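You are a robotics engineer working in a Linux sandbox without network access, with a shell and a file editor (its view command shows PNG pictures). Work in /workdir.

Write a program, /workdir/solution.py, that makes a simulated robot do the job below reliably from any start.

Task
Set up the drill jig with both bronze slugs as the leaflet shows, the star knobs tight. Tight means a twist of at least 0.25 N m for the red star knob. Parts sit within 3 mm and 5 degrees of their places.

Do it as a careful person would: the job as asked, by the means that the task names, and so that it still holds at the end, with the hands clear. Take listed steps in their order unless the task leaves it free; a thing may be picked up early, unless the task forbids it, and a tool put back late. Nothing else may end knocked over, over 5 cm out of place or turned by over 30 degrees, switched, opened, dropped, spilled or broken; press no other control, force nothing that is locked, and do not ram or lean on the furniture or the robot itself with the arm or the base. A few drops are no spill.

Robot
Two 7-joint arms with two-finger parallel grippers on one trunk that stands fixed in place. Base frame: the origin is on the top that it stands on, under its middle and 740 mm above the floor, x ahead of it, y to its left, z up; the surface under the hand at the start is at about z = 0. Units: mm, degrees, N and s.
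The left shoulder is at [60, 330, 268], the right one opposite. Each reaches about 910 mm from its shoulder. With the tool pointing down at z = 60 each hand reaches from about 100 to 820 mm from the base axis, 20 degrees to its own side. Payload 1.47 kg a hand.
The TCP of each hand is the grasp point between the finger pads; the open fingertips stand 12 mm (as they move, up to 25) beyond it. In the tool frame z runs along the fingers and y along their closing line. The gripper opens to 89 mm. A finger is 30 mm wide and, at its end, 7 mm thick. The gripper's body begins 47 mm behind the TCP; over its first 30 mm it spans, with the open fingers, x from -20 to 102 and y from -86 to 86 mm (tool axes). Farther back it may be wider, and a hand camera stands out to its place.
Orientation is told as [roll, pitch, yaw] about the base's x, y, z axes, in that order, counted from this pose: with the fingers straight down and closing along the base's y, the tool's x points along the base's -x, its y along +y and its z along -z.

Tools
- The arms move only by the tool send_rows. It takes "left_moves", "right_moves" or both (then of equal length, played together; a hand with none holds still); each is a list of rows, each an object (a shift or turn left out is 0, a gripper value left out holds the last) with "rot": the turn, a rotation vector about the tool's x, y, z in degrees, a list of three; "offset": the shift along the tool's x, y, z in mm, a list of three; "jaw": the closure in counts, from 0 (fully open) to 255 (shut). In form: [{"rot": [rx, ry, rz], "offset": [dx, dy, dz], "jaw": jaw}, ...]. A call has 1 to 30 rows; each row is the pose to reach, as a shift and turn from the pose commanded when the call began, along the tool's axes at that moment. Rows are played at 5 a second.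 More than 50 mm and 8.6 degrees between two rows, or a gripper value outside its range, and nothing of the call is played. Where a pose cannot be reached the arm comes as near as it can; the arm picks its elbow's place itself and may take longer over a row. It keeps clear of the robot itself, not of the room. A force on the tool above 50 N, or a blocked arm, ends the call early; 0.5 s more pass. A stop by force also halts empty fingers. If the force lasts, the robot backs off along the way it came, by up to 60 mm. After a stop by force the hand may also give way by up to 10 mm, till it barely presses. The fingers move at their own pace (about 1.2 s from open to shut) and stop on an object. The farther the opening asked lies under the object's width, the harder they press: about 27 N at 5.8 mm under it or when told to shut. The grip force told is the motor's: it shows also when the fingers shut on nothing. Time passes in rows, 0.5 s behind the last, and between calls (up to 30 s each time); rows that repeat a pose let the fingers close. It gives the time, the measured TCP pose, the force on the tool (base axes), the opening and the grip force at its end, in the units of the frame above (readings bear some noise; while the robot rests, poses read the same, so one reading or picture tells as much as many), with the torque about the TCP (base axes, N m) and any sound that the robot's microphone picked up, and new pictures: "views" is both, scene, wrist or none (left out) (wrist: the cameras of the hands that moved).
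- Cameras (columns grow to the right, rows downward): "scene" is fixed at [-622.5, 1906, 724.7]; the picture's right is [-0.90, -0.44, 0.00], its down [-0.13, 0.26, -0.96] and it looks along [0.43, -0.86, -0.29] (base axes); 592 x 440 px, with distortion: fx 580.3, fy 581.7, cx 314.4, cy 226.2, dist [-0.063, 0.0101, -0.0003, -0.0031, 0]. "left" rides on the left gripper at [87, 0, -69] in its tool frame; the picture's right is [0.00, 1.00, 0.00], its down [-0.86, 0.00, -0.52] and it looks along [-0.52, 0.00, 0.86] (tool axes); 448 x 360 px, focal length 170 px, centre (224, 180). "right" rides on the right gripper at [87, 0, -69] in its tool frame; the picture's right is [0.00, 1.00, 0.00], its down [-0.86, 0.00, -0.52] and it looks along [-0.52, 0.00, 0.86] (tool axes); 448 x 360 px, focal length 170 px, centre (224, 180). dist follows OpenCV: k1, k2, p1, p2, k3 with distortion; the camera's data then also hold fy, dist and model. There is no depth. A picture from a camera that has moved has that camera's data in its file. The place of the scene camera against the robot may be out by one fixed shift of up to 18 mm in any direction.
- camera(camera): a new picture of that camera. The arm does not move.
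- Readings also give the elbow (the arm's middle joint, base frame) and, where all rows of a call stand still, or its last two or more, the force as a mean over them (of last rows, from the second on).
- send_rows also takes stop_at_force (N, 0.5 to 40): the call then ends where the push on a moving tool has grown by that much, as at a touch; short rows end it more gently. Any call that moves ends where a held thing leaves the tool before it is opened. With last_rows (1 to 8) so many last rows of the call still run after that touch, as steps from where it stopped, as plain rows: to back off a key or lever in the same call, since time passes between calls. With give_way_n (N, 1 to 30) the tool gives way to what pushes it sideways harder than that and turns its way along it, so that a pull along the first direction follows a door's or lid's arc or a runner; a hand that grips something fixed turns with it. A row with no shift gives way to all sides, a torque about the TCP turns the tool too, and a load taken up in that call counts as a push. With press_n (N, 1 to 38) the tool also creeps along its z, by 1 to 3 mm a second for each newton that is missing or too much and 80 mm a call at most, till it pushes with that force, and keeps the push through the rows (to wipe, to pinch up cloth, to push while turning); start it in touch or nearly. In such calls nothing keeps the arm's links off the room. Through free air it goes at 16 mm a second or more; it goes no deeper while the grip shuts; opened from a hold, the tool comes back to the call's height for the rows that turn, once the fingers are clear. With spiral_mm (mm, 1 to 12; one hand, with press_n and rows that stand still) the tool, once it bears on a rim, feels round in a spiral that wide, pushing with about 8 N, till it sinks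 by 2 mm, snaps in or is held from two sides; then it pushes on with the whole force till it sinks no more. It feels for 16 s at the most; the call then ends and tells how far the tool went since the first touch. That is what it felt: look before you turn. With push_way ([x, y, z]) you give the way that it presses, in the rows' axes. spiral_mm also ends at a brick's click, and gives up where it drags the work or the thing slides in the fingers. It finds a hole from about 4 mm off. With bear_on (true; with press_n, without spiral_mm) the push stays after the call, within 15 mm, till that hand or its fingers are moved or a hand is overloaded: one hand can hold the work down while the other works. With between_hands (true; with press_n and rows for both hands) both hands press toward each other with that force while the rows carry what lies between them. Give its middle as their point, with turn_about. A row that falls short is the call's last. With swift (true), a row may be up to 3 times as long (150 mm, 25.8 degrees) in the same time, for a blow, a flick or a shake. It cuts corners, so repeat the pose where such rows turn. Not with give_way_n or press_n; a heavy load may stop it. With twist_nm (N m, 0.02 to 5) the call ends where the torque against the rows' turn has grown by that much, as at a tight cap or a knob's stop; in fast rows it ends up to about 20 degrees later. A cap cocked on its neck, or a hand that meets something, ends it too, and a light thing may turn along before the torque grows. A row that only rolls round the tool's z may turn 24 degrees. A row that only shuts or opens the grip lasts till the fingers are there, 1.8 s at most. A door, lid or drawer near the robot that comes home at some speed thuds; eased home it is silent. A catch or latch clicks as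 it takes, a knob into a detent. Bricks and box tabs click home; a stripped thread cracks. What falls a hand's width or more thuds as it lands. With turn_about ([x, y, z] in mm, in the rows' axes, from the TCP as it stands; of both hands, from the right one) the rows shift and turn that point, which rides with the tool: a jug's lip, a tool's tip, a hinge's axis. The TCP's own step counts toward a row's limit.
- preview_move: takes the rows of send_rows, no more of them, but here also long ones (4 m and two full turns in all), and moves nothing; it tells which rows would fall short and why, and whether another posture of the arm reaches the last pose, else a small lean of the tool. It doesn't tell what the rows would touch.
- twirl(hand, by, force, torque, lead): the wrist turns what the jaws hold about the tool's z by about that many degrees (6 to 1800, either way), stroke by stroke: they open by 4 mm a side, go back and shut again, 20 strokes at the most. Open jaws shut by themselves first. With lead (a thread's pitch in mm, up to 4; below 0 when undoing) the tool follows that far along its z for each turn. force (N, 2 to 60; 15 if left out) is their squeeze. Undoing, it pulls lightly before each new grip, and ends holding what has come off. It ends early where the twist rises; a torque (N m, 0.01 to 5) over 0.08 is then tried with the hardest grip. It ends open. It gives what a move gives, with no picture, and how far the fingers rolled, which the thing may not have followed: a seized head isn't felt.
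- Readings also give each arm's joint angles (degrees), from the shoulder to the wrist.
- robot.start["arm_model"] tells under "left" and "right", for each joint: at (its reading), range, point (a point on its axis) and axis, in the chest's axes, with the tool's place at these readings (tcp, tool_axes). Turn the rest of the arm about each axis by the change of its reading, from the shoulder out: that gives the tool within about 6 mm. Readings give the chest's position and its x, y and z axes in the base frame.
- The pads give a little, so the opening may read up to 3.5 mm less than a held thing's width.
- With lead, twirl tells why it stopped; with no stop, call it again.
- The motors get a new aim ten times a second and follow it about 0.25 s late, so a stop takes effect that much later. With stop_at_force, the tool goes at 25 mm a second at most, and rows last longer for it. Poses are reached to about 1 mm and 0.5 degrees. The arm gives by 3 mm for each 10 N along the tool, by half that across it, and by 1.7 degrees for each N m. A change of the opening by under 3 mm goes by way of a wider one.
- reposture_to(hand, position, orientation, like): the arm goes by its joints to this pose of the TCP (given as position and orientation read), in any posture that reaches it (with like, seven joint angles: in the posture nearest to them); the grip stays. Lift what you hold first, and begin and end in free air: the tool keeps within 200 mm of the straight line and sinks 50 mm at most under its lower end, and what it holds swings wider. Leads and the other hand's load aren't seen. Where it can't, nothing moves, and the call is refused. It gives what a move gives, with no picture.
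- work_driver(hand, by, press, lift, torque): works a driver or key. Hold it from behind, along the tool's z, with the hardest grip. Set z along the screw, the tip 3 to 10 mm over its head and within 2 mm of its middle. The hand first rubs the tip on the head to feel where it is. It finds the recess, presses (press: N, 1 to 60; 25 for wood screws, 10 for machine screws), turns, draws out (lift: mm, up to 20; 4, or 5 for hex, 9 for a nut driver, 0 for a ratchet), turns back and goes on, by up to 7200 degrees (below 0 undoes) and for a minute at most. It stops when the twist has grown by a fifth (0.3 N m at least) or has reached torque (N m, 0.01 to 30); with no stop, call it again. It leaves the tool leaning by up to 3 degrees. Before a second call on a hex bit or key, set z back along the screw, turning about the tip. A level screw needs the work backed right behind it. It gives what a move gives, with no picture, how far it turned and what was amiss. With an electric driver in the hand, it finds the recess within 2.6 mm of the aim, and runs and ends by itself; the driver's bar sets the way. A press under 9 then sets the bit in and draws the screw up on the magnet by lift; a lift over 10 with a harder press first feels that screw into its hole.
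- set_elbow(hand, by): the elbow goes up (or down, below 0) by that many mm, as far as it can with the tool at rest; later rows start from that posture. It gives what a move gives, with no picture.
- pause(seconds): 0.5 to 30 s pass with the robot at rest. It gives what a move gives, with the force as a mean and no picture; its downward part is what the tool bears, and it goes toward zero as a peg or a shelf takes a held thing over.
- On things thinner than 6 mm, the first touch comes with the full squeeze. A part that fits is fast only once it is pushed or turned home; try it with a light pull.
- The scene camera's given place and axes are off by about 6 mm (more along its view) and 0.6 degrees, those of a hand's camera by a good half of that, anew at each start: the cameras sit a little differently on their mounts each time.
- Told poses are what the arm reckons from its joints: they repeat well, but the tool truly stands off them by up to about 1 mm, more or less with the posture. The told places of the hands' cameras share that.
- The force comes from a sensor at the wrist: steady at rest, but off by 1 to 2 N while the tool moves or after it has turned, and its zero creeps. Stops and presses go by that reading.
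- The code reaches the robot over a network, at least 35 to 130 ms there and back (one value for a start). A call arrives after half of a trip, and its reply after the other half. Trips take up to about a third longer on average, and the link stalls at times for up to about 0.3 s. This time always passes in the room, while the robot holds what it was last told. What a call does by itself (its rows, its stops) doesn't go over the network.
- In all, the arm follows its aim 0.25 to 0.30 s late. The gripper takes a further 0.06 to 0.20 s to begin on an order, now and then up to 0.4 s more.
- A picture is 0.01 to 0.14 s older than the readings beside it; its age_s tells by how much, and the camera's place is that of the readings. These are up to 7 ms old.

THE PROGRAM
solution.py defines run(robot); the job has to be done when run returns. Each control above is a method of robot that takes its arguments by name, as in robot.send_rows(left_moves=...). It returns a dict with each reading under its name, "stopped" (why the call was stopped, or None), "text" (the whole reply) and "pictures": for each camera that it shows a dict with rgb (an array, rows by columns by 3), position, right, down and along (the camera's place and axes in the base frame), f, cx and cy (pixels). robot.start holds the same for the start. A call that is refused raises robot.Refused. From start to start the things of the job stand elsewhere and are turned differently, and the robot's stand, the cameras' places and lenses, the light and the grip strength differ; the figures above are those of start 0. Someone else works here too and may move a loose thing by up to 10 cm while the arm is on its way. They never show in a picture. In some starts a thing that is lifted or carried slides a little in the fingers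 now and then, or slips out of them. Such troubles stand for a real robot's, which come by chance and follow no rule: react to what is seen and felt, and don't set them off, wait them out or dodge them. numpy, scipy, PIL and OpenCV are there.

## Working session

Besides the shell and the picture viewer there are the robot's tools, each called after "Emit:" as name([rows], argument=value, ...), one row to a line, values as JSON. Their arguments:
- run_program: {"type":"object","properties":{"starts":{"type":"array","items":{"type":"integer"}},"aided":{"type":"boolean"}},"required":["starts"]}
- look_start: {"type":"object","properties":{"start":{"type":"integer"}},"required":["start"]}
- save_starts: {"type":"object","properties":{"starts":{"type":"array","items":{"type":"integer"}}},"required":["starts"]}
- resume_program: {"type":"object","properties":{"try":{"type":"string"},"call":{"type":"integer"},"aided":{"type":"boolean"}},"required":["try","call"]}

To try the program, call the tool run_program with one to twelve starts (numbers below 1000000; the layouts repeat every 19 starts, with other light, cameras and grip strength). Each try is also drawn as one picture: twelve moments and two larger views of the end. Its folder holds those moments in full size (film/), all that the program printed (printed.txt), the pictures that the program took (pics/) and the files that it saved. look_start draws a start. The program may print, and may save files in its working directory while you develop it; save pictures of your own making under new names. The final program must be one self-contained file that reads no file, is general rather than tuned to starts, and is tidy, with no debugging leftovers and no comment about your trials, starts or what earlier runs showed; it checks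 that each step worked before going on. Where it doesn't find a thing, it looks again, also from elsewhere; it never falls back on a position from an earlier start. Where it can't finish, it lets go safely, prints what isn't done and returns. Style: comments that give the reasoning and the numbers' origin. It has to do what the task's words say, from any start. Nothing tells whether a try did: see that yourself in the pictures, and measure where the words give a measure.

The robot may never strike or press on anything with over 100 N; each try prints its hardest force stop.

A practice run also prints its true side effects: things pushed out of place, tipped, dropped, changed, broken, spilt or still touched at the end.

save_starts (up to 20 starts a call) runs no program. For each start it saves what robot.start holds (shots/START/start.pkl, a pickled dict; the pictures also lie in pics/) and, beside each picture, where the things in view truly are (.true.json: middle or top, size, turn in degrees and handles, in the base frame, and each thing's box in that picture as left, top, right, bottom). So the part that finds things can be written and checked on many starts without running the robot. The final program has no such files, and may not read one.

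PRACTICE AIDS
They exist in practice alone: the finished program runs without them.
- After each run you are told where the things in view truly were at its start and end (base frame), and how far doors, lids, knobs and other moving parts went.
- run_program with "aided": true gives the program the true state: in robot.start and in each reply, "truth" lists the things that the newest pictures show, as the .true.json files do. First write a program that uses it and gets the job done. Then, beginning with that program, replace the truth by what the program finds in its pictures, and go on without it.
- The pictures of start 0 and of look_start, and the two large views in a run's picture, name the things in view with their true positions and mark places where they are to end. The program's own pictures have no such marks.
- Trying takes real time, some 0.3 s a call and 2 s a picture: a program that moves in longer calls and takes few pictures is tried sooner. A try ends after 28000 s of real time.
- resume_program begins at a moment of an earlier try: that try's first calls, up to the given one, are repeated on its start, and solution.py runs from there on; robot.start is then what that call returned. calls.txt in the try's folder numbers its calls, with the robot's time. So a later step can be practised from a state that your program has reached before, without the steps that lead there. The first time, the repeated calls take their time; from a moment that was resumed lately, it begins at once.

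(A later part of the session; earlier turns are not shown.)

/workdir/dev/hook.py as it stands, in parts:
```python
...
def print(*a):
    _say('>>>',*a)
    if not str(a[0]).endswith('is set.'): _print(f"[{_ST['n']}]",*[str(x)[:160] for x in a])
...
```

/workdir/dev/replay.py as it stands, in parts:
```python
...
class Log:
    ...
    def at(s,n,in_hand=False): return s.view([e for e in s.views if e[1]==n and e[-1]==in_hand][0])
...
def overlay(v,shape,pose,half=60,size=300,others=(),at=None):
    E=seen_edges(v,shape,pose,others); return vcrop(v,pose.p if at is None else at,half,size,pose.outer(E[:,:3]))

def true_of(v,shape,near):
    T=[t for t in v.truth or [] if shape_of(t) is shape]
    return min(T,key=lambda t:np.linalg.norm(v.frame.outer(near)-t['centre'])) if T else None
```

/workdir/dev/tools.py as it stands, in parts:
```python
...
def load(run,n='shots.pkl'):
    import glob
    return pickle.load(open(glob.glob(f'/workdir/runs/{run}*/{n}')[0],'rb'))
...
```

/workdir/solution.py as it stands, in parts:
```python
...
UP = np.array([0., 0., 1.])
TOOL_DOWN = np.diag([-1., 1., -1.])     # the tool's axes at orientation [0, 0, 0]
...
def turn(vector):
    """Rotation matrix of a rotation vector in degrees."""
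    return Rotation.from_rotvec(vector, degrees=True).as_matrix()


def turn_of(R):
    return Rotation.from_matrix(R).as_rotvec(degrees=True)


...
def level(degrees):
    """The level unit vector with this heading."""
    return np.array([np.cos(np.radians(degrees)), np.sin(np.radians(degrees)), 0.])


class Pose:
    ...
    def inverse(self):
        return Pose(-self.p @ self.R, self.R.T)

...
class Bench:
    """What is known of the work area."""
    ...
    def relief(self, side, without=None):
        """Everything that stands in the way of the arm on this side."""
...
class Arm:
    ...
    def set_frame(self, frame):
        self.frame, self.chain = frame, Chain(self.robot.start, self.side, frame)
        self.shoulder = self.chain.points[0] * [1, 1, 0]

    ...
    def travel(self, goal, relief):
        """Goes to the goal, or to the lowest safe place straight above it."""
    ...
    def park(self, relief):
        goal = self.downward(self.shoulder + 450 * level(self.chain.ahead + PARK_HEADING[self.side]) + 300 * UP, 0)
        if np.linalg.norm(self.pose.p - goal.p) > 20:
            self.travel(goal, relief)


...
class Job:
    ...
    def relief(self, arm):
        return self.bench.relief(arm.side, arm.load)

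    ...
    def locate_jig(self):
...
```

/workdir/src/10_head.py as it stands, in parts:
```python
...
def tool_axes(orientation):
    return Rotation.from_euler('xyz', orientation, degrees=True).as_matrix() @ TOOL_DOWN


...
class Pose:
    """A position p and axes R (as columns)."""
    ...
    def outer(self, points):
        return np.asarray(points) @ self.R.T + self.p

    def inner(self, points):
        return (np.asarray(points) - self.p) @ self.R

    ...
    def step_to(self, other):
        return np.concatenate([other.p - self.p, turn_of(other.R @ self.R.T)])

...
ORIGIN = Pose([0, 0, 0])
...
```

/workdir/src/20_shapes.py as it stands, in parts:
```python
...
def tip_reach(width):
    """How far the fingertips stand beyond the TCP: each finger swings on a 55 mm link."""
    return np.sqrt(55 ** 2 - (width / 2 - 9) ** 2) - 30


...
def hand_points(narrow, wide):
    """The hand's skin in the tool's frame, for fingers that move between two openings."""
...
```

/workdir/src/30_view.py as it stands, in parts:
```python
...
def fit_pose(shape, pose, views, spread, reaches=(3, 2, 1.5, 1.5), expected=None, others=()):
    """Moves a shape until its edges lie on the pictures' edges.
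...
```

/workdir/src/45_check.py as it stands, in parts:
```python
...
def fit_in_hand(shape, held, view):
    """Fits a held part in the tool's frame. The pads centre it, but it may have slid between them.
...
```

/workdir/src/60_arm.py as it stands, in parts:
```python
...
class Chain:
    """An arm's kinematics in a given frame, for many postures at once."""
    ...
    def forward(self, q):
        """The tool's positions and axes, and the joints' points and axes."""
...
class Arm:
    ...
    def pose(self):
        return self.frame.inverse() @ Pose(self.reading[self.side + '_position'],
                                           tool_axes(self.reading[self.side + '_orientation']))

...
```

View /workdir/runs/011_start58/film.png

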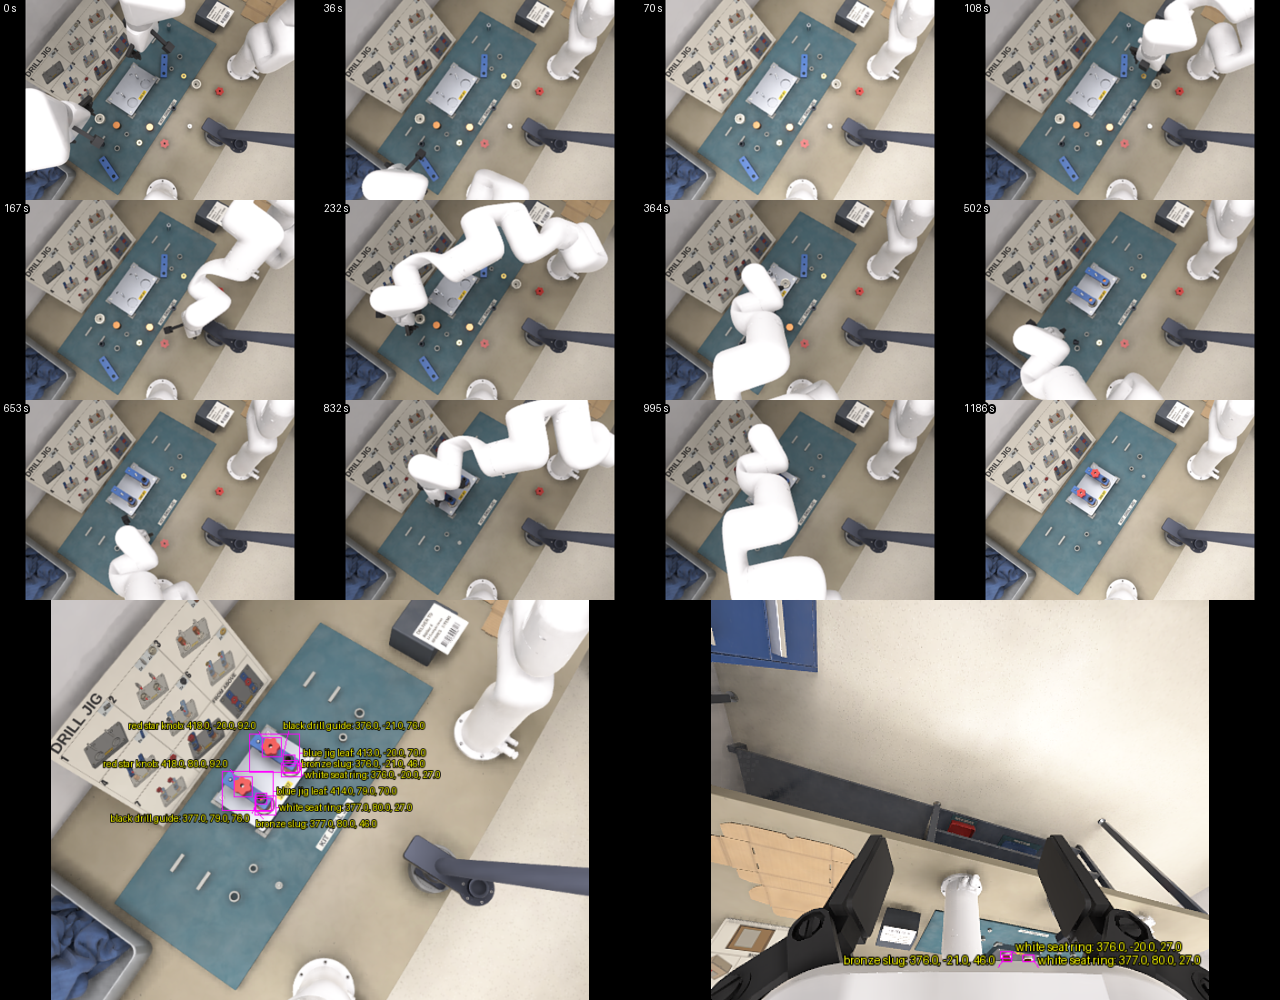

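```bash
cd /workdir; cut -c1-260 runs/011_start60/dev.txt | head -80; sed -n 195,260p runs/011_start60/calls.txt | cut -c1-200
```

```text
[16 28s] calibrate [-0.6, 3.3, 0.0] [-0.3, 2.1, 1.5, -0.3, 0.1, 0.1] 0.67
[52 92s] calibrate [0.3, 4.7, 0.0] [2.6, -2.9, 0.6, -0.2, 0.1, 0.0] 0.74
[75 130s] find rest pillar 18 630 [([-271.0, -23.0, 31.0], 0, 0.65), ([-64.0, -133.0, 39.0], 0, 0.52), ([-181.0, -24.0, 15.0], 78, 0.26), ([-304.0, 365.0, 9.0], 90, 0.24)]
[75 130s] find seat ring 18 630 [([-245.0, -94.0, 10.0], 0, 0.64), ([-322.0, 243.0, 11.0], 0, 0.41), ([-185.0, 8.0, 33.0], 98, 0.33), ([-353.0, 274.0, 21.0], 90, 0.09)]
[75 130s] find slug 18 630 [([-109.0, -17.0, 26.0], 0, 0.75), ([-265.0, 81.0, 18.0], 0, 0.61), ([-390.0, 326.0, 15.0], 90, 0.1), ([-214.0, 384.0, 15.0], 90, 0.1)]
[75 130s] find jig leaf 18 630 [([47.0, -304.0, 14.0], 0, 0.8), ([57.0, 330.0, 17.0], 3, 0.63)]
[75 130s] find drill guide 18 630 [([-16.0, 311.0, 18.0], 0, 0.66), ([-88.0, -354.0, 19.0], 0, 0.65), ([-89.0, -246.0, 18.0], 178, 0.23), ([64.0, 287.0, 18.0], 92, 0.22)]
[75 130s] find washer 18 630 [([-157.0, 175.0, 16.0], 2, 0.6), ([-155.0, -175.0, 17.0], 0, 0.59), ([-54.0, -12.0, 32.0], 12, 0.2), ([-52.0, 12.0, 30.0], 0, 0.13)]
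[75 130s] find star knob 18 630 [([-157.0, 39.0, 19.0], 0, 0.56), ([-204.0, -262.0, 18.0], 51, 0.41)]
[75 130s] ready 151s real
[82 154s] find rest pillar 2 80 [([-270.0, -24.0, 31.0], 0, 0.58), ([-247.0, -44.0, 9.0], 90, 0.11), ([-268.0, -42.0, 31.0], 0, 0.11), ([-253.0, -29.0, 9.0], 90, 0.07)]
[82 154s] inspected right rest pillar [-269.9, -24.2, 31.0] 0 true-est [-0.3, 0.6, 0.0] tilt 0
[82 154s] plan right merit 13.4 slant 0 aside None
[86 163s] grasped w 18.1 want 18.0 err [-0.2, -0.7, -0.2]
[91 172s] inhand [0.2, -0.2, 0.1, -0.1, -0.1, 0.0] sup 0.67 ex 32 true-est [0.6, -0.1, 0.6] tilt 1
[91 172s] home [0.2, -0.5, 0.1]
[95 187s] STOP send_rows stopped in row 3 (right hand): it sank and bears again, or is held from two sides; the commanded pose is now the measured one
[97 189s] felt 0.0 [-2.1, -0.6, 0.0] [-0.6, -0.5, 2.5]
[101 195s] athome 1 [0.0, -0.1, 0.6] tilt 0.1 sup 0.66 ex 38 true-est [-0.2, -0.0, -0.6] tilt 0
[101 195s] >>> The rest pillar at the right station is set.
[106 202s] find rest pillar 2 80 [([-64.0, -133.0, 39.0], 0, 0.58), ([-83.0, -153.0, 21.0], 86, 0.23)]
[106 202s] inspected right rest pillar [-63.7, -132.9, 39.1] 0 true-est [-0.3, -0.4, -0.1] tilt 0
[106 202s] plan right merit 14.3 slant 0 aside None
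[110 211s] grasped w 18.1 want 18.0 err [-0.0, 0.4, -0.1]
[115 219s] inhand [-0.0, -0.2, 14.6, -0.1, -7.4, -0.0] sup 0.71 ex 37 true-est [-3.5, -1.3, -5.7] tilt 6
[115 219s] home [0.3, 0.2, -0.0]
[122 262s] felt 0.4 [6.3, 2.9, 0.4] [-1.4, -0.8, 1.1]
[126 267s] athome 1 [-0.2, 0.4, -0.3] tilt 0.2 sup 0.71 ex 43 true-est [-0.1, -0.5, 0.3] tilt 0
[126 267s] >>> The rest pillar at the left station is set.
[142 298s] find seat ring 2 79 [([-245.0, -96.0, 11.0], 0, 0.66)]
[142 298s] inspected left seat ring [-244.8, -96.0, 11.0] 0 true-est [1.2, 1.1, 0.0] tilt 0
[142 298s] plan left merit 14.3 slant 0 aside None
[146 308s] grasped w 40.7 want 42.0 err [0.8, -0.2, 0.3]
[149 313s] STOP send_rows stopped in row 3 (left hand): the held thing left the tool; the commanded pose is now the measured one
[150 314s] >>> Setback: the seat ring slipped out of the fingers.
[161 330s] find seat ring 2 80 [([-239.0, -118.0, 11.0], 0, 0.68)]
[161 330s] inspected left seat ring [-238.9, -117.7, 11.0] 0 true-est [1.6, 0.8, 0.0] tilt 0
[161 330s] plan left merit 14.3 slant 0 aside None
[165 340s] grasped w 41.6 want 42.0 err [-0.1, -0.4, 0.7]
[169 347s] inhand [0.0, 0.3, 0.1, 0.0, 0.0, 0.0] sup 0.59 ex 50 true-est [1.4, 0.8, -0.3] tilt 0
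[169 347s] home [-0.2, -0.4, 0.1]
[172 353s] felt 0.7 [0.2, -0.1, 0.7] [0.3, 0.0, 0.5]
[176 358s] athome 1 [-0.4, -0.2, 0.0] tilt 0.1 sup 0.68 ex 56 true-est [1.5, 1.2, -0.0] tilt 0
[176 358s] >>> The seat ring at the right station is set.
[198 399s] find seat ring 2 80 [([-323.0, 244.0, 11.0], 0, 0.69)]
[198 399s] inspected right seat ring [-323.2, 243.8, 11.0] 0 true-est [-0.4, -0.5, -0.0] tilt 0
[198 399s] plan right merit 14.1 slant 0 aside None
[206 416s] >>> Setback: the fingers shut at 0 mm instead of on the seat ring.
[221 436s] find seat ring 2 80 [([-314.0, 257.0, 21.0], 90, 0.01)]
[221 436s] find seat ring 2 340 [([-307.0, 308.0, 11.0], 0, 0.71), ([-485.0, 407.0, 21.0], 90, 0.35), ([-421.0, 388.0, 23.0], 90, 0.28), ([-478.0, 81.0, 21.0], 90, 0.22)]
[221 436s] >>> Setback: the seat ring is not where it was.
[231 451s] find seat ring 2 80 [([-307.0, 309.0, 11.0], 0, 0.62), ([-339.0, 324.0, 21.0], 90, 0.24)]
[231 451s] inspected right seat ring [-306.5, 308.5, 10.7] 0 true-est [-0.2, -0.2, 0.3] tilt 0
[231 451s] plan right merit 43.4 slant 15 aside ([-305.0, 224.0, 29.0], 15)
[239 468s] grasped w 42.0 want 42.0 err [0.6, 1.3, 1.1]
[241 471s] TEXT send_rows right hand out of reach, approached as far as the arm can: row 2 (row 2: the arm would meet the other arm; short by 19.0 mm and 0.0 degrees)
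[241 471s] >>> Setback: the arm fell short.
[242 472s] TEXT send_rows right hand out of reach, approached as far as the arm can: row 1 (row 1: the arm would meet the other arm; short by 19.0 mm and 0.0 degrees)
[243 473s] TEXT send_rows right hand out of reach, approached as far as the arm can: row 1 (row 1: the arm would meet the other arm; short by 19.0 mm and 0.0 degrees)
[244 474s] TEXT send_rows right hand out of reach, approached as far as the arm can: row 1 (row 1: the arm would meet the other arm; short by 19.0 mm and 0.0 degrees)
[249 481s] TEXT send_rows right hand out of reach, approached as far as the arm can: row 1 (row 1: the arm would meet the other arm; short by 19.0 mm and 0.0 degrees)
[249 481s] >>> A view was left out: the arm fell short.
[250 482s] TEXT send_rows right hand out of reach, approached as far as the arm can: row 1 (row 1: the arm would meet the other arm; short by 19.0 mm and 0.0 degrees)
[250 482s] >>> A view was left out: the arm fell short.
[251 483s] TEXT send_rows right hand out of reach, approached as far as the arm can: row 1 (row 1: the arm would meet the other arm; short by 19.0 mm and 0.0 degrees)
[252 484s] TEXT send_rows right hand out of reach, approached as far as the arm can: row 1 (row 1: the arm would meet the other arm; short by 19.0 mm and 0.0 degrees)
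[253 485s] TEXT send_rows right hand out of reach, approached as far as the arm can: row 1 (row 1: the arm would meet the other arm; short by 19.0 mm and 0.0 degrees)
[257 489s] TEXT send_rows right hand out of reach, approached as far as the arm can: row 1 (row 1: the arm would meet the other arm; short by 38.0 mm and 0.0 degrees)
[257 489s] >>> Not done: 1 x seat ring, 2 x slug, 2 x jig leaf, 2 x drill guide, 2 x washer, 2 x star knob
[257 489s] Traceback (most recent call last):
  File "solution.py", line 1802, in run
    try: _run(_Proxy(robot))
         ~~~~^^^^^^^^^^^^^^^
  File "solution.py", line 1736, in run
    job.assemble()
    ~~~~~~~~~~~~^^
  File "solution.py", line 1708, in assemble
    self.advance(part) if part else self.search(shape)
    ~~~~~~~~~~~~^^^^^^
  File "solution.py", line 1655, in advance
195 395.3 s reposture_to
196 397.3 s reposture_to
197 398.3 s reposture_to
198 399.2 s send_rows
199 401.6 s send_rows
200 404.0 s reposture_to
201 405.2 s reposture_to
202 407.1 s reposture_to
203 408.4 s reposture_to
204 411.8 s send_rows
205 413.7 s send_rows
206 415.7 s send_rows
207 417.8 s send_rows
208 418.8 s send_rows
209 419.9 s send_rows
210 420.9 s send_rows
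211 422.0 s send_rows
212 423.0 s send_rows
213 425.1 s send_rows
214 426.1 s reposture_to
215 426.9 s send_rows
216 428.9 s reposture_to
217 430.3 s reposture_to
218 431.4 s reposture_to
219 433.5 s reposture_to
220 435.2 s reposture_to
221 436.1 s send_rows
222 438.3 s send_rows
223 439.3 s send_rows
224 440.4 s send_rows
225 441.4 s send_rows
226 442.5 s send_rows
227 443.6 s send_rows
228 446.9 s reposture_to
229 447.7 s send_rows
230 450.3 s reposture_to
231 451.1 s send_rows
232 454.6 s send_rows
233 456.2 s reposture_to
234 457.6 s reposture_to
235 458.5 s reposture_to
236 460.5 s reposture_to
237 461.9 s reposture_to
238 466.5 s send_rows
239 468.2 s send_rows
240 470.2 s send_rows
241 471.3 s send_rows
242 472.2 s send_rows
243 473.0 s send_rows
244 473.9 s send_rows
245 475.0 s send_rows
246 476.0 s send_rows
247 477.1 s send_rows
248 480.2 s send_rows
249 481.2 s send_rows
250 482.1 s send_rows
251 482.9 s send_rows
252 483.8 s send_rows
253 484.6 s send_rows
254 485.7 s send_rows
255 486.7 s send_rows
256 487.8 s send_rows
257 488.8 s send_rows
```

View /workdir/runs/011_start60/film.png

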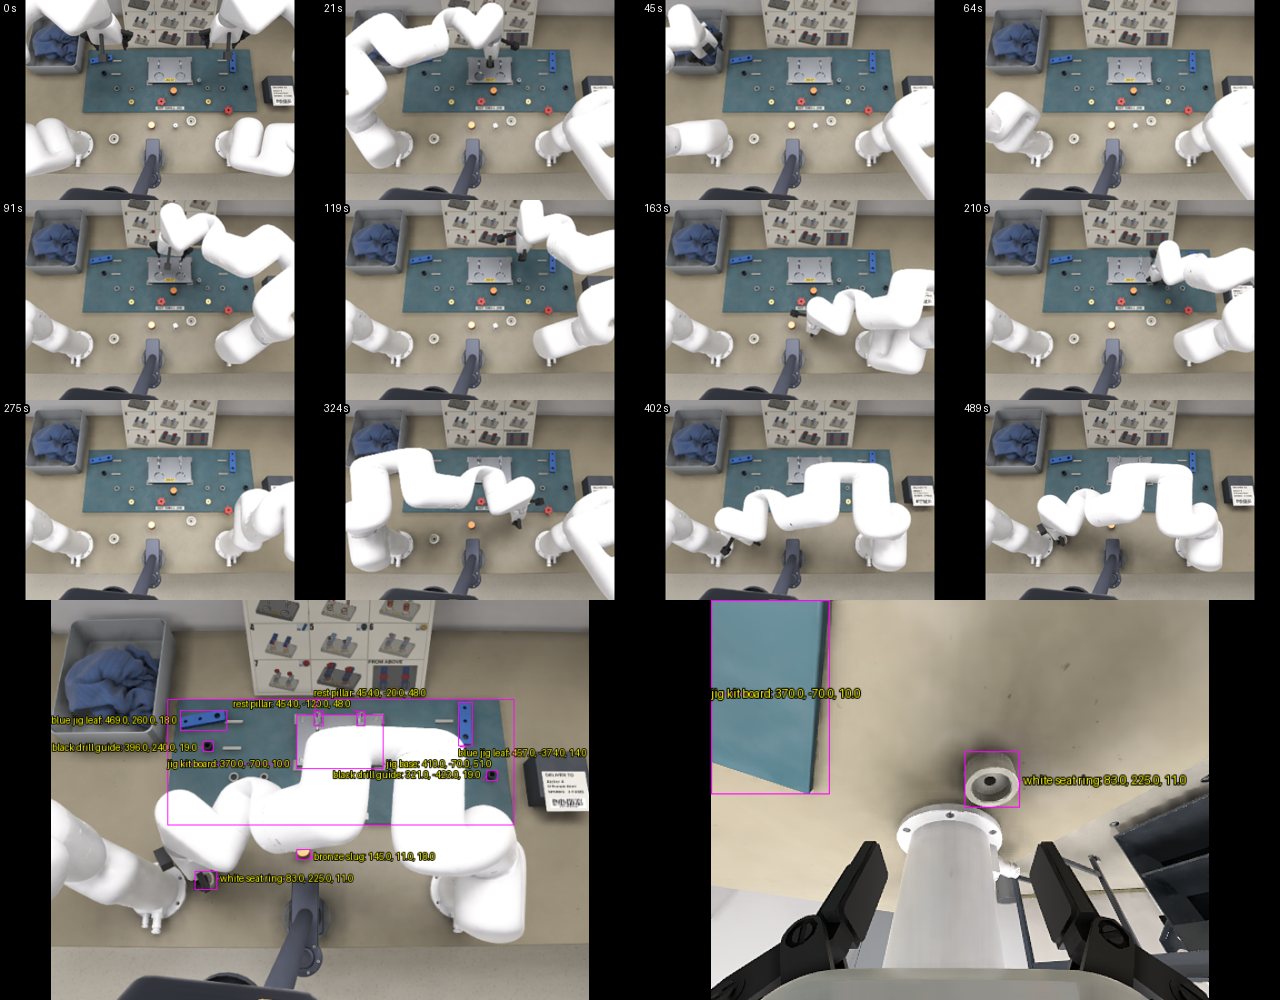

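```bash
cd /workdir; cat > dev/t_calls.py <<'E'
import sys,pickle,glob,numpy as np
L=pickle.load(open(glob.glob(f'/workdir/runs/{sys.argv[1]}')[0]+'/log.pkl','rb'))
a,b=int(sys.argv[2]),int(sys.argv[3])
for e in L:
    if e[0]=='call' and a<=e[1]<=b:
        kw,r=e[3],e[4]
        side=kw.get('hand') or ('left' if 'left_moves' in kw else 'right' if 'right_moves' in kw else 'right')
        mv=kw.get(side+'_moves')
        d=f"{len(mv)}r last {np.round(mv[-1].get('offset',[0,0,0])).astype(int).tolist()} {np.round(mv[-1].get('rot',[0,0,0])).astype(int).tolist()} jaw {mv[-1].get('jaw')}" if mv else ''
        o={k:v for k,v in kw.items() if k in('stop_at_force','press_n','views')}
        print(e[1],e[2][:6],side[0],d,o or '','->',r[side+'_position'],np.round(r[side+'_orientation']).astype(int).tolist(),'q',np.round(r[side+'_joint angles']).astype(int).tolist(),'w',r[side+'_gripper_width'],'F',r[side+'_force'],(r['stopped'] or '')[:60],'SHORT' if 'short by' in r['text'] else '')
print('left q',r['left_joint angles'],r['left_elbow'],'right elbow',r['right_elbow'])
E
python3 dev/t_calls.py 011_start60 228 257; python3 dev/t_calls.py 011_start60 199 208
```

```text
228 repost r   -> [113.5, 184.5, 115.1] [0, 0, 100] q [86, 17, -2, 115, 1, 48, 164] w 88.4 F [0.0, -0.1, -0.6]  
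229 send_r r 1r last [0, 0, 0] [0, 0, 0] jaw None {'views': 'wrist'} -> [113.6, 184.4, 115.2] [0, 0, 100] q [86, 17, -2, 115, 1, 48, 164] w 88.4 F [0.1, 0.1, -0.4]  
230 repost r   -> [159.2, 238.9, 115.2] [0, 0, 180] q [79, 27, 2, 99, -1, 54, 81] w 88.4 F [0.0, 0.3, 0.2]  
231 send_r r 1r last [0, 0, 0] [0, 0, 0] jaw None {'views': 'wrist'} -> [158.7, 238.8, 115.1] [0, 0, 180] q [79, 27, 2, 99, -1, 54, 81] w 88.4 F [-0.1, 0.2, 0.3]  
232 send_r r 2r last [0, 0, 0] [0, 0, 0] jaw 95  -> [158.8, 238.8, 115.1] [0, 0, 180] q [79, 27, 2, 99, -1, 54, 81] w 55.6 F [-0.1, 0.2, 0.3]  
233 repost r   -> [206.8, 121.9, 130.1] [-2, -8, 156] q [70, 7, -1, 126, 11, 45, 86] w 55.6 F [0.1, 0.4, 0.0]  
234 repost r   -> [221.7, -6.0, 114.7] [-1, -14, 130] q [59, -13, -1, 153, 22, 37, 91] w 55.6 F [0.0, 0.1, 0.0]  
235 repost r   -> [219.1, -41.6, 104.7] [0, -15, 122] q [57, -18, -2, 160, 24, 35, 93] w 55.6 F [0.1, 0.2, -0.2]  
236 repost r   -> [207.6, 65.0, 119.4] [0, -14, 122] q [60, -4, 6, 143, 22, 34, 106] w 55.6 F [0.2, 0.1, -0.2]  
237 repost r   -> [103.8, 239.2, 104.2] [0, -15, 122] q [82, 21, 1, 115, 16, 34, 128] w 55.6 F [0.1, -0.1, -0.1]  
238 send_r r 4r last [19, -1, 73] [0, 0, 0] jaw None {'stop_at_force': 4.0} -> [104.2, 240.9, 29.1] [0, -15, 122] q [81, 30, 3, 115, 19, 24, 125] w 55.6 F [-0.1, 0.1, 0.1]  
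239 send_r r 2r last [0, 0, 0] [0, 0, 0] jaw 255  -> [104.3, 241.2, 29.7] [0, -15, 122] q [81, 30, 3, 116, 19, 23, 124] w 42.0 F [-0.2, -0.3, 2.7]  
240 send_r r 2r last [-7, 1, -28] [0, 0, 0] jaw None {'stop_at_force': 12.0} -> [104.0, 239.9, 58.0] [0, -15, 122] q [82, 26, 2, 116, 18, 27, 126] w 42.0 F [0.0, 0.2, -0.3]  
241 send_r r 3r last [-13, 0, -49] [0, 0, 0] jaw None  -> [103.4, 240.1, 89.8] [0, -15, 122] q [82, 23, 1, 115, 17, 32, 128] w 42.0 F [0.0, 0.1, -0.3]  SHORT
242 send_r r 2r last [-5, 0, -18] [0, 0, 0] jaw None  -> [103.4, 240.0, 89.4] [0, -15, 122] q [82, 23, 1, 115, 17, 31, 128] w 42.0 F [0.1, 0.1, -0.4]  SHORT
243 send_r r 2r last [-5, 0, -19] [0, 0, 0] jaw None  -> [103.4, 240.1, 89.5] [0, -15, 122] q [82, 23, 1, 115, 17, 31, 128] w 42.0 F [0.1, 0.2, -0.4]  SHORT
244 send_r r 2r last [-5, 0, -19] [0, 0, 0] jaw None  -> [103.4, 240.1, 89.5] [0, -15, 122] q [82, 23, 1, 115, 17, 31, 128] w 42.0 F [0.0, 0.2, -0.4]  SHORT
245 send_r l 2r last [0, 0, 0] [0, 0, 0] jaw None  -> [-362.7, 484.1, 300.0] [0, 0, -20] q [-155, -6, -5, 111, 0, 74, 0] w 88.4 F [-0.3, 0.4, -0.2]  
246 send_r l 2r last [0, 0, 0] [0, 0, 0] jaw None  -> [-362.7, 484.1, 300.0] [0, 0, -20] q [-155, -6, -5, 111, 0, 74, 0] w 88.4 F [-0.4, 0.4, -0.1]  
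247 send_r l 2r last [0, 0, 0] [0, 0, 0] jaw None  -> [-362.7, 484.1, 300.0] [0, 0, -20] q [-155, -6, -5, 111, 0, 74, 0] w 88.4 F [-0.4, 0.3, -0.1]  
248 send_r r 2r last [0, 0, 0] [0, 0, 0] jaw 0  -> [103.4, 240.1, 89.5] [0, -15, 122] q [82, 23, 1, 115, 17, 31, 128] w 88.8 F [0.2, 0.3, -0.1]  
249 send_r r 2r last [-5, 0, -19] [0, 0, 0] jaw None  -> [103.4, 240.1, 89.5] [0, -15, 122] q [82, 23, 1, 115, 17, 31, 128] w 88.8 F [0.1, 0.1, -0.1]  SHORT
250 send_r r 2r last [-5, 0, -19] [0, 0, 0] jaw None  -> [103.4, 240.1, 89.5] [0, -15, 122] q [82, 23, 1, 115, 17, 31, 128] w 88.8 F [0.2, 0.2, 0.0]  SHORT
251 send_r r 2r last [-5, 0, -19] [0, 0, 0] jaw None  -> [103.4, 240.1, 89.5] [0, -15, 122] q [82, 23, 1, 115, 17, 31, 128] w 88.8 F [0.2, 0.1, -0.1]  SHORT
252 send_r r 2r last [-5, 0, -19] [0, 0, 0] jaw None  -> [103.4, 240.1, 89.5] [0, -15, 122] q [82, 23, 1, 115, 17, 31, 128] w 88.8 F [0.0, 0.2, 0.0]  SHORT
253 send_r r 2r last [-5, 0, -19] [0, 0, 0] jaw None  -> [103.4, 240.1, 89.5] [0, -15, 122] q [82, 23, 1, 115, 17, 31, 128] w 88.8 F [0.1, 0.1, -0.2]  SHORT
254 send_r l 2r last [0, 0, 0] [0, 0, 0] jaw None  -> [-362.7, 484.1, 300.0] [0, 0, -20] q [-155, -6, -5, 111, 0, 74, 0] w 88.4 F [-0.4, 0.4, -0.2]  
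255 send_r l 2r last [0, 0, 0] [0, 0, 0] jaw None  -> [-362.7, 484.1, 300.0] [0, 0, -20] q [-155, -6, -5, 111, 0, 74, 0] w 88.4 F [-0.5, 0.4, -0.2]  
256 send_r l 2r last [0, 0, 0] [0, 0, 0] jaw None  -> [-362.7, 484.1, 300.1] [0, 0, -20] q [-155, -6, -5, 111, 0, 74, 0] w 88.4 F [-0.3, 0.4, -0.2]  
257 send_r r 7r last [-59, 0, -223] [0, 0, 0] jaw None  -> [103.4, 240.1, 89.5] [0, -15, 122] q [82, 23, 1, 115, 17, 31, 128] w 88.8 F [0.1, 0.0, -0.2]  SHORT
left q [-154.6, -5.7, -5.1, 111.3, -0.5, 74.4, 0.4] [37.0, 336.0, 564.8] right elbow [79.9, -169.8, 518.2]
199 send_r r 2r last [0, 0, 0] [0, 0, 0] jaw 95  -> [88.4, 173.8, 114.9] [0, 0, -40] q [82, 15, 5, 118, -2, 47, -52] w 56.1 F [-0.3, -0.8, -1.9]  
200 repost r   -> [191.6, 40.2, 114.6] [1, 0, -94] q [74, -4, -3, 142, -1, 42, -14] w 56.1 F [0.1, -0.4, -0.5]  
201 repost r   -> [216.0, -39.0, 101.8] [0, 0, -124] q [60, -15, 2, 155, 1, 39, 4] w 56.1 F [0.0, -0.2, -0.2]  
202 repost r   -> [199.0, 21.3, 109.5] [0, 0, -123] q [62, -6, 7, 146, 1, 41, 11] w 56.1 F [0.0, -0.3, -0.3]  
203 repost r   -> [87.2, 174.0, 101.8] [0, 0, -123] q [82, 16, 5, 119, -2, 45, 32] w 56.1 F [0.2, -0.3, 0.0]  
204 send_r r 3r last [1, 0, 64] [0, 0, 0] jaw None {'stop_at_force': 4.0} -> [88.0, 174.5, 37.5] [0, 0, -123] q [85, 24, 2, 120, -1, 36, 31] w 56.1 F [0.1, 0.1, 0.0]  
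205 send_r r 2r last [0, 0, 0] [0, 0, 0] jaw 255  -> [88.0, 174.5, 37.6] [0, 0, -123] q [85, 24, 2, 120, -1, 36, 31] w 0.0 F [0.1, 0.1, 0.0]  
206 send_r r 2r last [0, 0, 0] [0, 0, 0] jaw 95  -> [88.0, 174.5, 37.5] [0, 0, -123] q [85, 24, 2, 120, -1, 36, 31] w 55.6 F [0.1, 0.1, 0.0]  
207 send_r r 3r last [0, 0, -64] [0, 0, 0] jaw None  -> [87.0, 175.2, 100.9] [0, 0, -123] q [84, 16, 3, 119, -1, 45, 31] w 55.6 F [-0.1, 0.0, -0.1]  
208 send_r r 2r last [0, 0, -1] [0, 0, 0] jaw None  -> [87.1, 175.2, 102.4] [0, 0, -123] q [84, 16, 3, 119, -1, 45, 31] w 55.6 F [0.0, 0.2, -0.2]  
left q [-154.7, -5.7, -5.0, 111.3, -0.5, 74.4, 0.4] [37.0, 336.0, 564.8] right elbow [70.9, -199.0, 535.1]
```

```bash
cd /workdir; python3 dev/t_calls.py 011_start60 109 123; cat > dev/t_x.py <<'E'
exec(open('/workdir/dev/replay.py').read())
g=Log('011_start60'); v=g.at(115,True)
t=true_of(v,v.shape,(v.tool@v.held).p); print(t)
true=(v.frame@v.tool).inner(t['centre']); print('true in tool',true,'held',v.held.p,'tip',tip_reach(v.width))
f=fit_in_hand(v.shape,v.held,v); print(f.pose.p,f.support,f.explained)
f2=fit_pose(v.shape,f.pose,[v],[5,0.3,5,0.3,3,0.5],(2,1.5,1.5,1.5,1.5,1.5,1.5)); print(f2.pose.p,v.held.step_to(f2.pose),f2.support,f2.explained)
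f3=fit_pose(v.shape,Pose(true,f.pose.R),[v],[1,0.3,1,0.3,3,0.5],(2,1.5,1.5)); print(f3.pose.p,v.held.step_to(f3.pose),f3.support,f3.explained)
cv2.imwrite('/workdir/v/a.png',np.hstack([overlay(v,v.shape,p,50,400,at=f.pose.p) for p in (f.pose,f2.pose,f3.pose)])[:,:,::-1])
E
python3 dev/t_x.py
```

```text
109 send_r r 3r last [0, 0, 47] [0, 0, 0] jaw None {'stop_at_force': 4.0} -> [346.3, -202.2, 58.1] [0, 0, -160] q [23, -10, 1, 161, 1, 29, 3] w 32.3 F [-0.1, 0.0, 0.0]  
110 send_r r 2r last [0, 0, 0] [0, 0, 0] jaw 255  -> [346.3, -202.2, 58.0] [0, 0, -160] q [23, -10, 1, 161, 1, 29, 3] w 18.1 F [-0.1, -0.3, 0.1]  
111 send_r r 2r last [0, 0, -30] [0, 0, 0] jaw None {'stop_at_force': 12.0} -> [346.7, -202.2, 88.2] [0, 0, -160] q [22, -16, 2, 159, 1, 37, 3] w 17.6 F [0.0, 0.0, -1.1]  
112 send_r r 3r last [0, 0, -47] [0, 0, 0] jaw None  -> [346.5, -202.7, 135.1] [0, 0, -160] q [22, -23, 2, 156, 1, 47, 3] w 17.6 F [-0.1, 0.0, -1.1]  
113 send_r r 9r last [164, -134, 0] [0, 0, 5] jaw None  -> [455.1, -20.1, 135.0] [0, 0, -165] q [28, 13, 10, 118, -3, 50, 25] w 17.6 F [0.0, -0.2, -0.9]  
114 send_r r 2r last [-1, 0, 5] [0, 0, 0] jaw None  -> [454.3, -19.9, 130.1] [0, 0, -166] q [29, 13, 10, 118, -3, 49, 26] w 17.6 F [-0.1, 0.0, -0.8]  
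115 send_r r 1r last [0, 0, 0] [0, 0, 0] jaw None {'views': 'wrist'} -> [454.4, -19.9, 130.3] [0, 0, -166] q [29, 13, 10, 118, -3, 49, 26] w 17.6 F [0.0, -0.2, -1.0]  
116 send_r r 2r last [-4, 0, 0] [0, 7, 0] jaw None  -> [450.9, -21.3, 129.5] [0, 7, -165] q [30, 9, 10, 126, -6, 39, 29] w 17.6 F [-0.1, 0.1, -1.1]  
117 send_r r 2r last [-4, 0, 32] [0, 0, 0] jaw None {'stop_at_force': 4.0} -> [450.3, -21.2, 97.5] [0, 8, -165] q [30, 12, 9, 128, -8, 34, 31] w 17.6 F [-0.2, 0.1, -0.7]  
118 send_r r 10r last [-2, 0, 18] [0, 0, 0] jaw None {'stop_at_force': 4.0} -> [451.0, -20.6, 87.4] [0, 8, -165] q [30, 14, 9, 128, -10, 32, 32] w 17.6 F [0.7, 0.3, 0.1] stopped in row 8 (right hand): the force on the tool changed 
119 send_r r 3r last [0, 0, 0] [0, 0, 0] jaw None {'press_n': 10} -> [454.9, -21.3, 84.0] [-1, 8, -165] q [30, 14, 9, 128, -9, 31, 31] w 17.6 F [-1.2, 7.0, 2.7]  
120 send_r r 4r last [-1, 0, 4] [0, 0, 0] jaw None {'stop_at_force': 4.0} -> [454.8, -21.3, 84.0] [-1, 8, -165] q [30, 14, 9, 128, -9, 31, 31] w 17.6 F [-0.2, 0.5, 0.4] stopped in row 3 (right hand): the force on the tool changed 
121 send_r r 3r last [0, 0, 0] [0, 0, 0] jaw None {'press_n': 10} -> [456.7, -18.1, 81.5] [0, 8, -165] q [30, 15, 9, 127, -10, 32, 31] w 18.1 F [-6.2, -5.6, 8.6]  
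122 send_r r 2r last [0, 0, 2] [0, 0, 0] jaw None {'stop_at_force': 4.0} -> [456.8, -18.3, 81.7] [0, 8, -165] q [30, 15, 9, 127, -10, 32, 31] w 18.1 F [-1.4, -0.8, 1.1] stopped in row 2 (right hand): the force on the tool changed 
123 send_r r 2r last [0, 0, 0] [0, 0, 0] jaw 174  -> [456.8, -18.3, 81.6] [0, 8, -165] q [30, 15, 9, 127, -10, 32, 31] w 27.9 F [0.0, 0.0, -0.1]  
left q [-154.1, -5.6, -5.5, 111.3, -0.7, 74.4, 0.6] [36.9, 336.1, 565.2] right elbow [166.0, -260.0, 537.0]
{'name': 'rest pillar', 'centre': [451.0, -21.0, 91.0], 'size': [18.0, 18.0, 62.0], 'yaw': 161.0, 'tilt': 6, 'foot_top_z': [59.0, 124.0]}
true in tool [-3.77  0.15 39.28] held [ 0.  0. 19.] tip 24.999636362434252
[-0.01 -0.22 33.61] 0.7123045357426703 36.70123543129634
[-1.63 -0.29 35.76] [-1.63 -0.29 16.76 -0.11 -7.08 -0.05] 0.7490985467370048 39.81436194001543
[-3.99 -0.17 39.19] [-3.99 -0.17 20.19 -0.23 -7.25 -0.08] 0.7657377997943658 42.70230437984783
```

```bash
cd /workdir; cat > dev/t_x.py <<'E'
exec(open('/workdir/dev/replay.py').read())
st=pickle.load(open(sorted(glob.glob('/workdir/shots/*/start.pkl'))[0],'rb'))
print(st['arm_model']['left']['range'])
ch=Chain(st,'right',ORIGIN); cl=Chain(st,'left',ORIGIN)
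g=Log('011_start60')
print(cl.forward(np.array([g.calls[241][4]['left_joint angles']]))[2:][0].round(), cl.forward(np.array([g.calls[241][4]['left_joint angles']]))[3].round(2))
for n in (207,208,228,230,237,238,240,241):
    r=g.calls[n][4]; P=Pose(r['right_position'],tool_axes(r['right_orientation'])); w=r['right_gripper_width']
    S=P.outer(hand_points(w,w)); d=np.linalg.norm(S[:,:2]-[60,330],axis=1); k=d.argmin()
    _,_,pts,ax=ch.forward(np.array([r['right_joint angles']]))
    print(n,'min d',d.min().round(),'at z',S[k,2].round(),'tool',P.inner(S[k]).round(),[ (z,d[(S[:,2]>z)].min().round()) for z in (100,150,200,250)],'wrist',pts[0,5].round(),np.linalg.norm(pts[0,5,:2]-[60,330]).round(),ax[0,5].round(2))
E
python3 dev/t_x.py; grep -h "short by\|REFUSED" runs/01*/dev.txt | cut -c1-250 | sort | uniq -c | sort -rn | head -20; cat dev/t_plan.py; cat dev/tp.sh; sed -n 1,30p dev/tools.py
```

```text
[[-175.0, 175.0], [-116.0, 118.0], [-175.0, 175.0], [-3.0, 181.0], [-175.0, 175.0], [-95.0, 178.0], [-175.0, 175.0]]
[[[  60.  330.  268.]
  [  60.  330.  268.]
  [  86.  317.  560.]
  [  37.  335.  565.]
  [-292.  458.  547.]
  [-292.  458.  547.]
  [-363.  484.  450.]]] [[[ 0.    0.   -1.  ]
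  [-0.43 -0.9   0.  ]
  [-0.09  0.04 -1.  ]
  [-0.35 -0.94 -0.01]
  [ 0.9  -0.34  0.27]
  [-0.35 -0.94 -0.  ]
  [-0.   -0.    1.  ]]]
207 min d 80.0 at z 145.0 tool [105. -28. -44.] [(100, np.float64(80.0)), (150, np.float64(80.0)), (200, np.float64(80.0)), (250, np.float64(90.0))] wrist [ 84.  98. 348.] 233.0 [-1.    0.04  0.  ]
208 min d 80.0 at z 147.0 tool [105. -28. -44.] [(100, np.float64(80.0)), (150, np.float64(80.0)), (200, np.float64(80.0)), (250, np.float64(90.0))] wrist [ 84.  98. 350.] 233.0 [-1.    0.04  0.  ]
228 min d 110.0 at z 280.0 tool [ -43.   16. -165.] [(100, np.float64(110.0)), (150, np.float64(110.0)), (200, np.float64(110.0)), (250, np.float64(110.0))] wrist [106. 109. 362.] 225.0 [-0.99  0.11  0.  ]
230 min d 68.0 at z 265.0 tool [ -40.  -58. -150.] [(100, np.float64(68.0)), (150, np.float64(68.0)), (200, np.float64(68.0)), (250, np.float64(68.0))] wrist [147. 164. 362.] 187.0 [-0.99  0.16 -0.  ]
237 min d 82.0 at z 87.0 tool [-15. -28.  22.] [(100, np.float64(82.0)), (150, np.float64(82.0)), (200, np.float64(85.0)), (250, np.float64(99.0))] wrist [112. 115. 330.] 221.0 [-0.93  0.31  0.2 ]
238 min d 81.0 at z 12.0 tool [-15. -28.  22.] [(100, np.float64(81.0)), (150, np.float64(90.0)), (200, np.float64(97.0)), (250, np.float64(117.0))] wrist [107. 118. 256.] 217.0 [-0.91  0.37  0.21]
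240 min d 80.0 at z 39.0 tool [-15. -21.  24.] [(100, np.float64(82.0)), (150, np.float64(85.0)), (200, np.float64(97.0)), (250, np.float64(105.0))] wrist [109. 116. 285.] 219.0 [-0.91  0.35  0.21]
241 min d 79.0 at z 71.0 tool [-15. -21.  24.] [(100, np.float64(81.0)), (150, np.float64(81.0)), (200, np.float64(90.0)), (250, np.float64(98.0))] wrist [111. 116. 316.] 220.0 [-0.93  0.32  0.2 ]
      1 [257 489s] TEXT send_rows right hand out of reach, approached as far as the arm can: row 1 (row 1: the arm would meet the other arm; short by 38.0 mm and 0.0 degrees)
      1 [253 485s] TEXT send_rows right hand out of reach, approached as far as the arm can: row 1 (row 1: the arm would meet the other arm; short by 19.0 mm and 0.0 degrees)
      1 [252 484s] TEXT send_rows right hand out of reach, approached as far as the arm can: row 1 (row 1: the arm would meet the other arm; short by 19.0 mm and 0.0 degrees)
      1 [251 483s] TEXT send_rows right hand out of reach, approached as far as the arm can: row 1 (row 1: the arm would meet the other arm; short by 19.0 mm and 0.0 degrees)
      1 [250 482s] TEXT send_rows right hand out of reach, approached as far as the arm can: row 1 (row 1: the arm would meet the other arm; short by 19.0 mm and 0.0 degrees)
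      1 [249 481s] TEXT send_rows right hand out of reach, approached as far as the arm can: row 1 (row 1: the arm would meet the other arm; short by 19.0 mm and 0.0 degrees)
      1 [244 474s] TEXT send_rows right hand out of reach, approached as far as the arm can: row 1 (row 1: the arm would meet the other arm; short by 19.0 mm and 0.0 degrees)
      1 [243 473s] TEXT send_rows right hand out of reach, approached as far as the arm can: row 1 (row 1: the arm would meet the other arm; short by 19.0 mm and 0.0 degrees)
      1 [242 472s] TEXT send_rows right hand out of reach, approached as far as the arm can: row 1 (row 1: the arm would meet the other arm; short by 19.0 mm and 0.0 degrees)
      1 [241 471s] TEXT send_rows right hand out of reach, approached as far as the arm can: row 2 (row 2: the arm would meet the other arm; short by 19.0 mm and 0.0 degrees)
exec(open('/workdir/dev/lib.py').read())
class Rb:
    def __init__(s,st): s.start=st
def world(run):
    V,jigs,T=jigged(run); n=int(run.split('start')[1])%19
    rb=Rb(pickle.load(open(f'/workdir/shots/{n}/start.pkl','rb'))); arms=[Arm(rb,h) for h in SIDES]
    sh={a.side:a.shoulder for a in arms}
    for a in arms: a.set_frame(jigs[a.side])
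    b=Bench(jigs['left'],sh)
    for t,per in T: b.parts.append(Part(shape_of(t),list(per.values())[0],1))
    return arms,b,jigs
def slant(p): return round(np.degrees(np.arctan2(p.R[2,0],-p.R[2,2])))
if __name__=='__main__':
  for run in RUNS[int(sys.argv[1])::2]:
    arms,b,jigs=world(run); t0=time.time(); out=[]
    for shape in STEPS:
        for part,st in zip(sorted(b.loose(shape),key=lambda p:p.pose.p[1]),STATIONS):
            for it in range(4):
                rel={h:b.relief(h,part) for h in SIDES}; home=home_of(shape,st)
                P=[p for p in [best_plan(arms,part,home,b)] if p]
                where=f'{shape.name.split()[-1]}@{np.round(jigs["left"].outer(part.pose.p)[:2]).astype(int).tolist()}/{part.pose.tilt:.0f}'
                if not P: out.append('NO PLAN '+where); break
                p=max(P,key=lambda p:p.merit)
                if len(viewpoints(p.arm,part.pose.p,rel[p.arm.side]))<2: out.append('NO VIEW '+where)
                if p.aside is None:
                    if p.merit<7.5: out.append(f'tight {where} {p.merit:.1f} {p.arm.side[0]}')
                    break
                out.append(f'turn {where} {p.arm.side[0]} {slant(p.pick)}>{slant(p.aside)} m{p.merit:.0f}')
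                new=p.aside@p.grip.inverse()
                part.put(new.at_height(ground_height(new.p)+shape.lowest(new.R)))
            part.station=st
    print(run[4:],f'{time.time()-t0:.0f}s','; '.join(out),flush=True)
cd /workdir; (OMP_NUM_THREADS=1 python3 dev/t_plan.py 0 > /tmp/p0.txt 2>&1 &  OMP_NUM_THREADS=1 python3 dev/t_plan.py 1 > /tmp/p1.txt 2>&1; wait); cut -c1-600 /tmp/p0.txt /tmp/p1.txt
import pickle,cv2,numpy as np
def load(run,n='shots.pkl'):
    import glob
    return pickle.load(open(glob.glob(f'/workdir/runs/{run}*/{n}')[0],'rb'))
def proj(p,X):
    d=np.asarray(X,float)-p['position']; w=d@p['along']
    return np.stack([d@p['right']/w*p['f']+p['cx'],d@p['down']/w*p['f']+p['cy']],-1)
def crop(p,X,half=45,size=330):
    u,v=proj(p,X); k=size/(2*half)
    M=np.array([[-k,0,size/2+k*u],[0,-k,size/2+k*v]])
    return cv2.warpAffine(p['rgb'],M,(size,size),flags=cv2.INTER_CUBIC)
def sheet(ims,cols,name='/workdir/v/a.png',labels=None):
    ims=[np.ascontiguousarray(i).copy() for i in ims]
    if labels:
        for i,l in zip(ims,labels): cv2.putText(i,str(l),(3,14),0,0.45,(255,255,0),1)
    while len(ims)%cols: ims.append(ims[0]*0)
    cv2.imwrite(name,np.vstack([np.hstack(ims[i:i+cols]) for i in range(0,len(ims),cols)])[:,:,::-1])
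```

```bash
cd /workdir; ls runs/011_start60/film; python3 - <<'E'
import cv2,glob,numpy as np
F=sorted(glob.glob('runs/011_start60/film/*'))
ims=[cv2.imread(f) for f in F]; print([i.shape for i in ims][:3])
cv2.imwrite('v/a.png',np.vstack([np.hstack([ims[0],ims[3]]),np.hstack([ims[5],ims[11]])]))
E
```

```text
00_0s.png
01_21s.png
02_45s.png
03_64s.png
04_91s.png
05_119s.png
06_163s.png
07_210s.png
08_275s.png
09_324s.png
10_402s.png
11_489s.png
[(400, 640, 3), (400, 640, 3), (400, 640, 3)]
```

View /workdir/v/a.png

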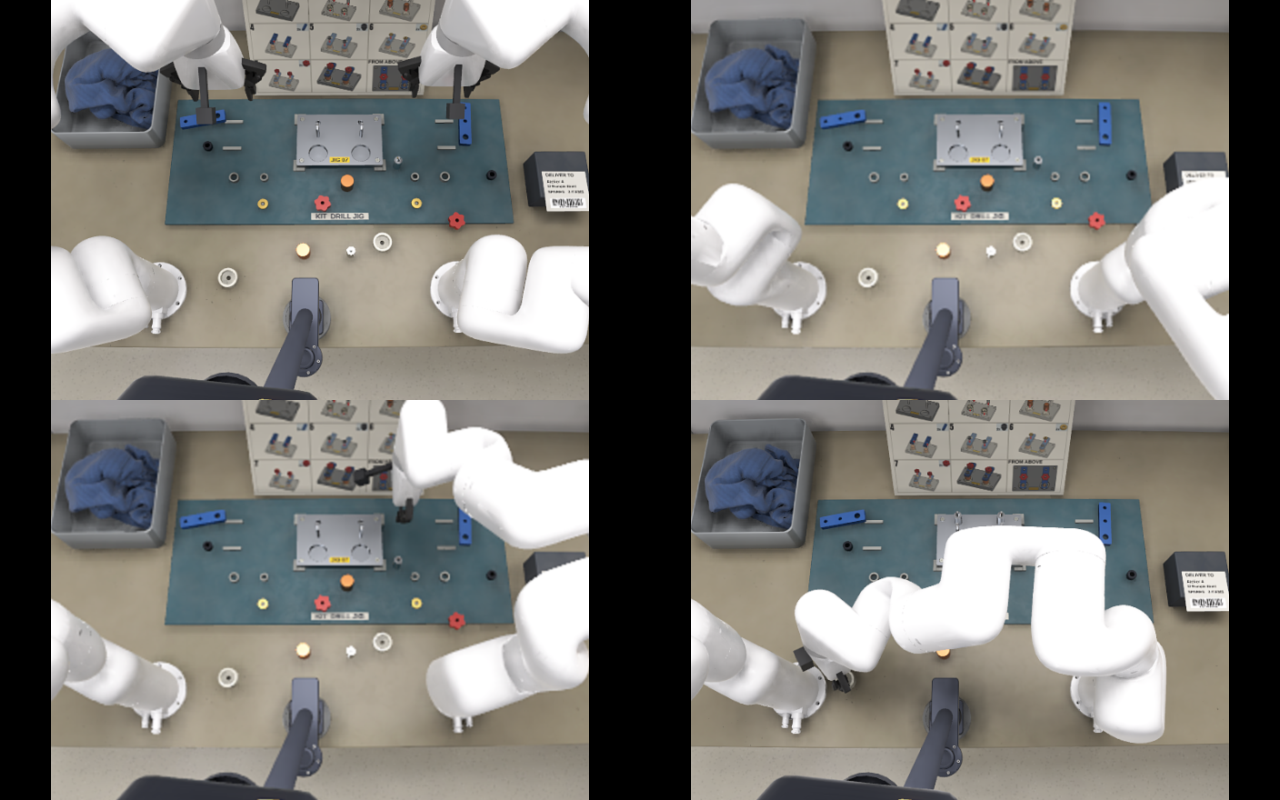

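```bash
cd /workdir; cat src/*.py > solution.py; cat >> solution.py <<'E'

import re,pickle
def run(robot):
    job=Job(robot); L,R=job.arms
    jig=job.locate_jig(); b=Bench(jig,job.shoulders)
    for a in job.arms: a.set_frame(jig)
    L.park(b.relief('left'))
    R.travel(jig.inverse()@Pose([280,60,200],turn(150*UP)@TOOL_DOWN),b.relief('right'))
    here=jig@R.pose; out=[]; f=open('dev.txt','w')
    def rows(ps): return [{'offset':here.inner(p.p).tolist(),'rot':turn_of(here.R.T@p.R).tolist()} for p in ps]
    first=True
    for bearing in (-90,-60,-30):
      for yaw in (60,120,180,240):
        for slant in (0,-20,20):
          line=[]
          for z in (30,70,110,170,260):
            Rm=turn(yaw*UP)@turn([0,slant,0])@TOOL_DOWN
            ps=[Pose(np.array([60,330,z])+d*level(bearing),Rm) for d in [260]+list(range(190,59,-10))]
            try: t=robot.preview_move(right_moves=rows(ps))['text']
            except robot.Refused as e: t='REF '+str(e)
            if first: f.write(t[:1500]+'\n'); first=False
            out.append((bearing,yaw,slant,z,t))
    pickle.dump(out,open('prev.pkl','wb'))
E
```

```text
(no output)
```

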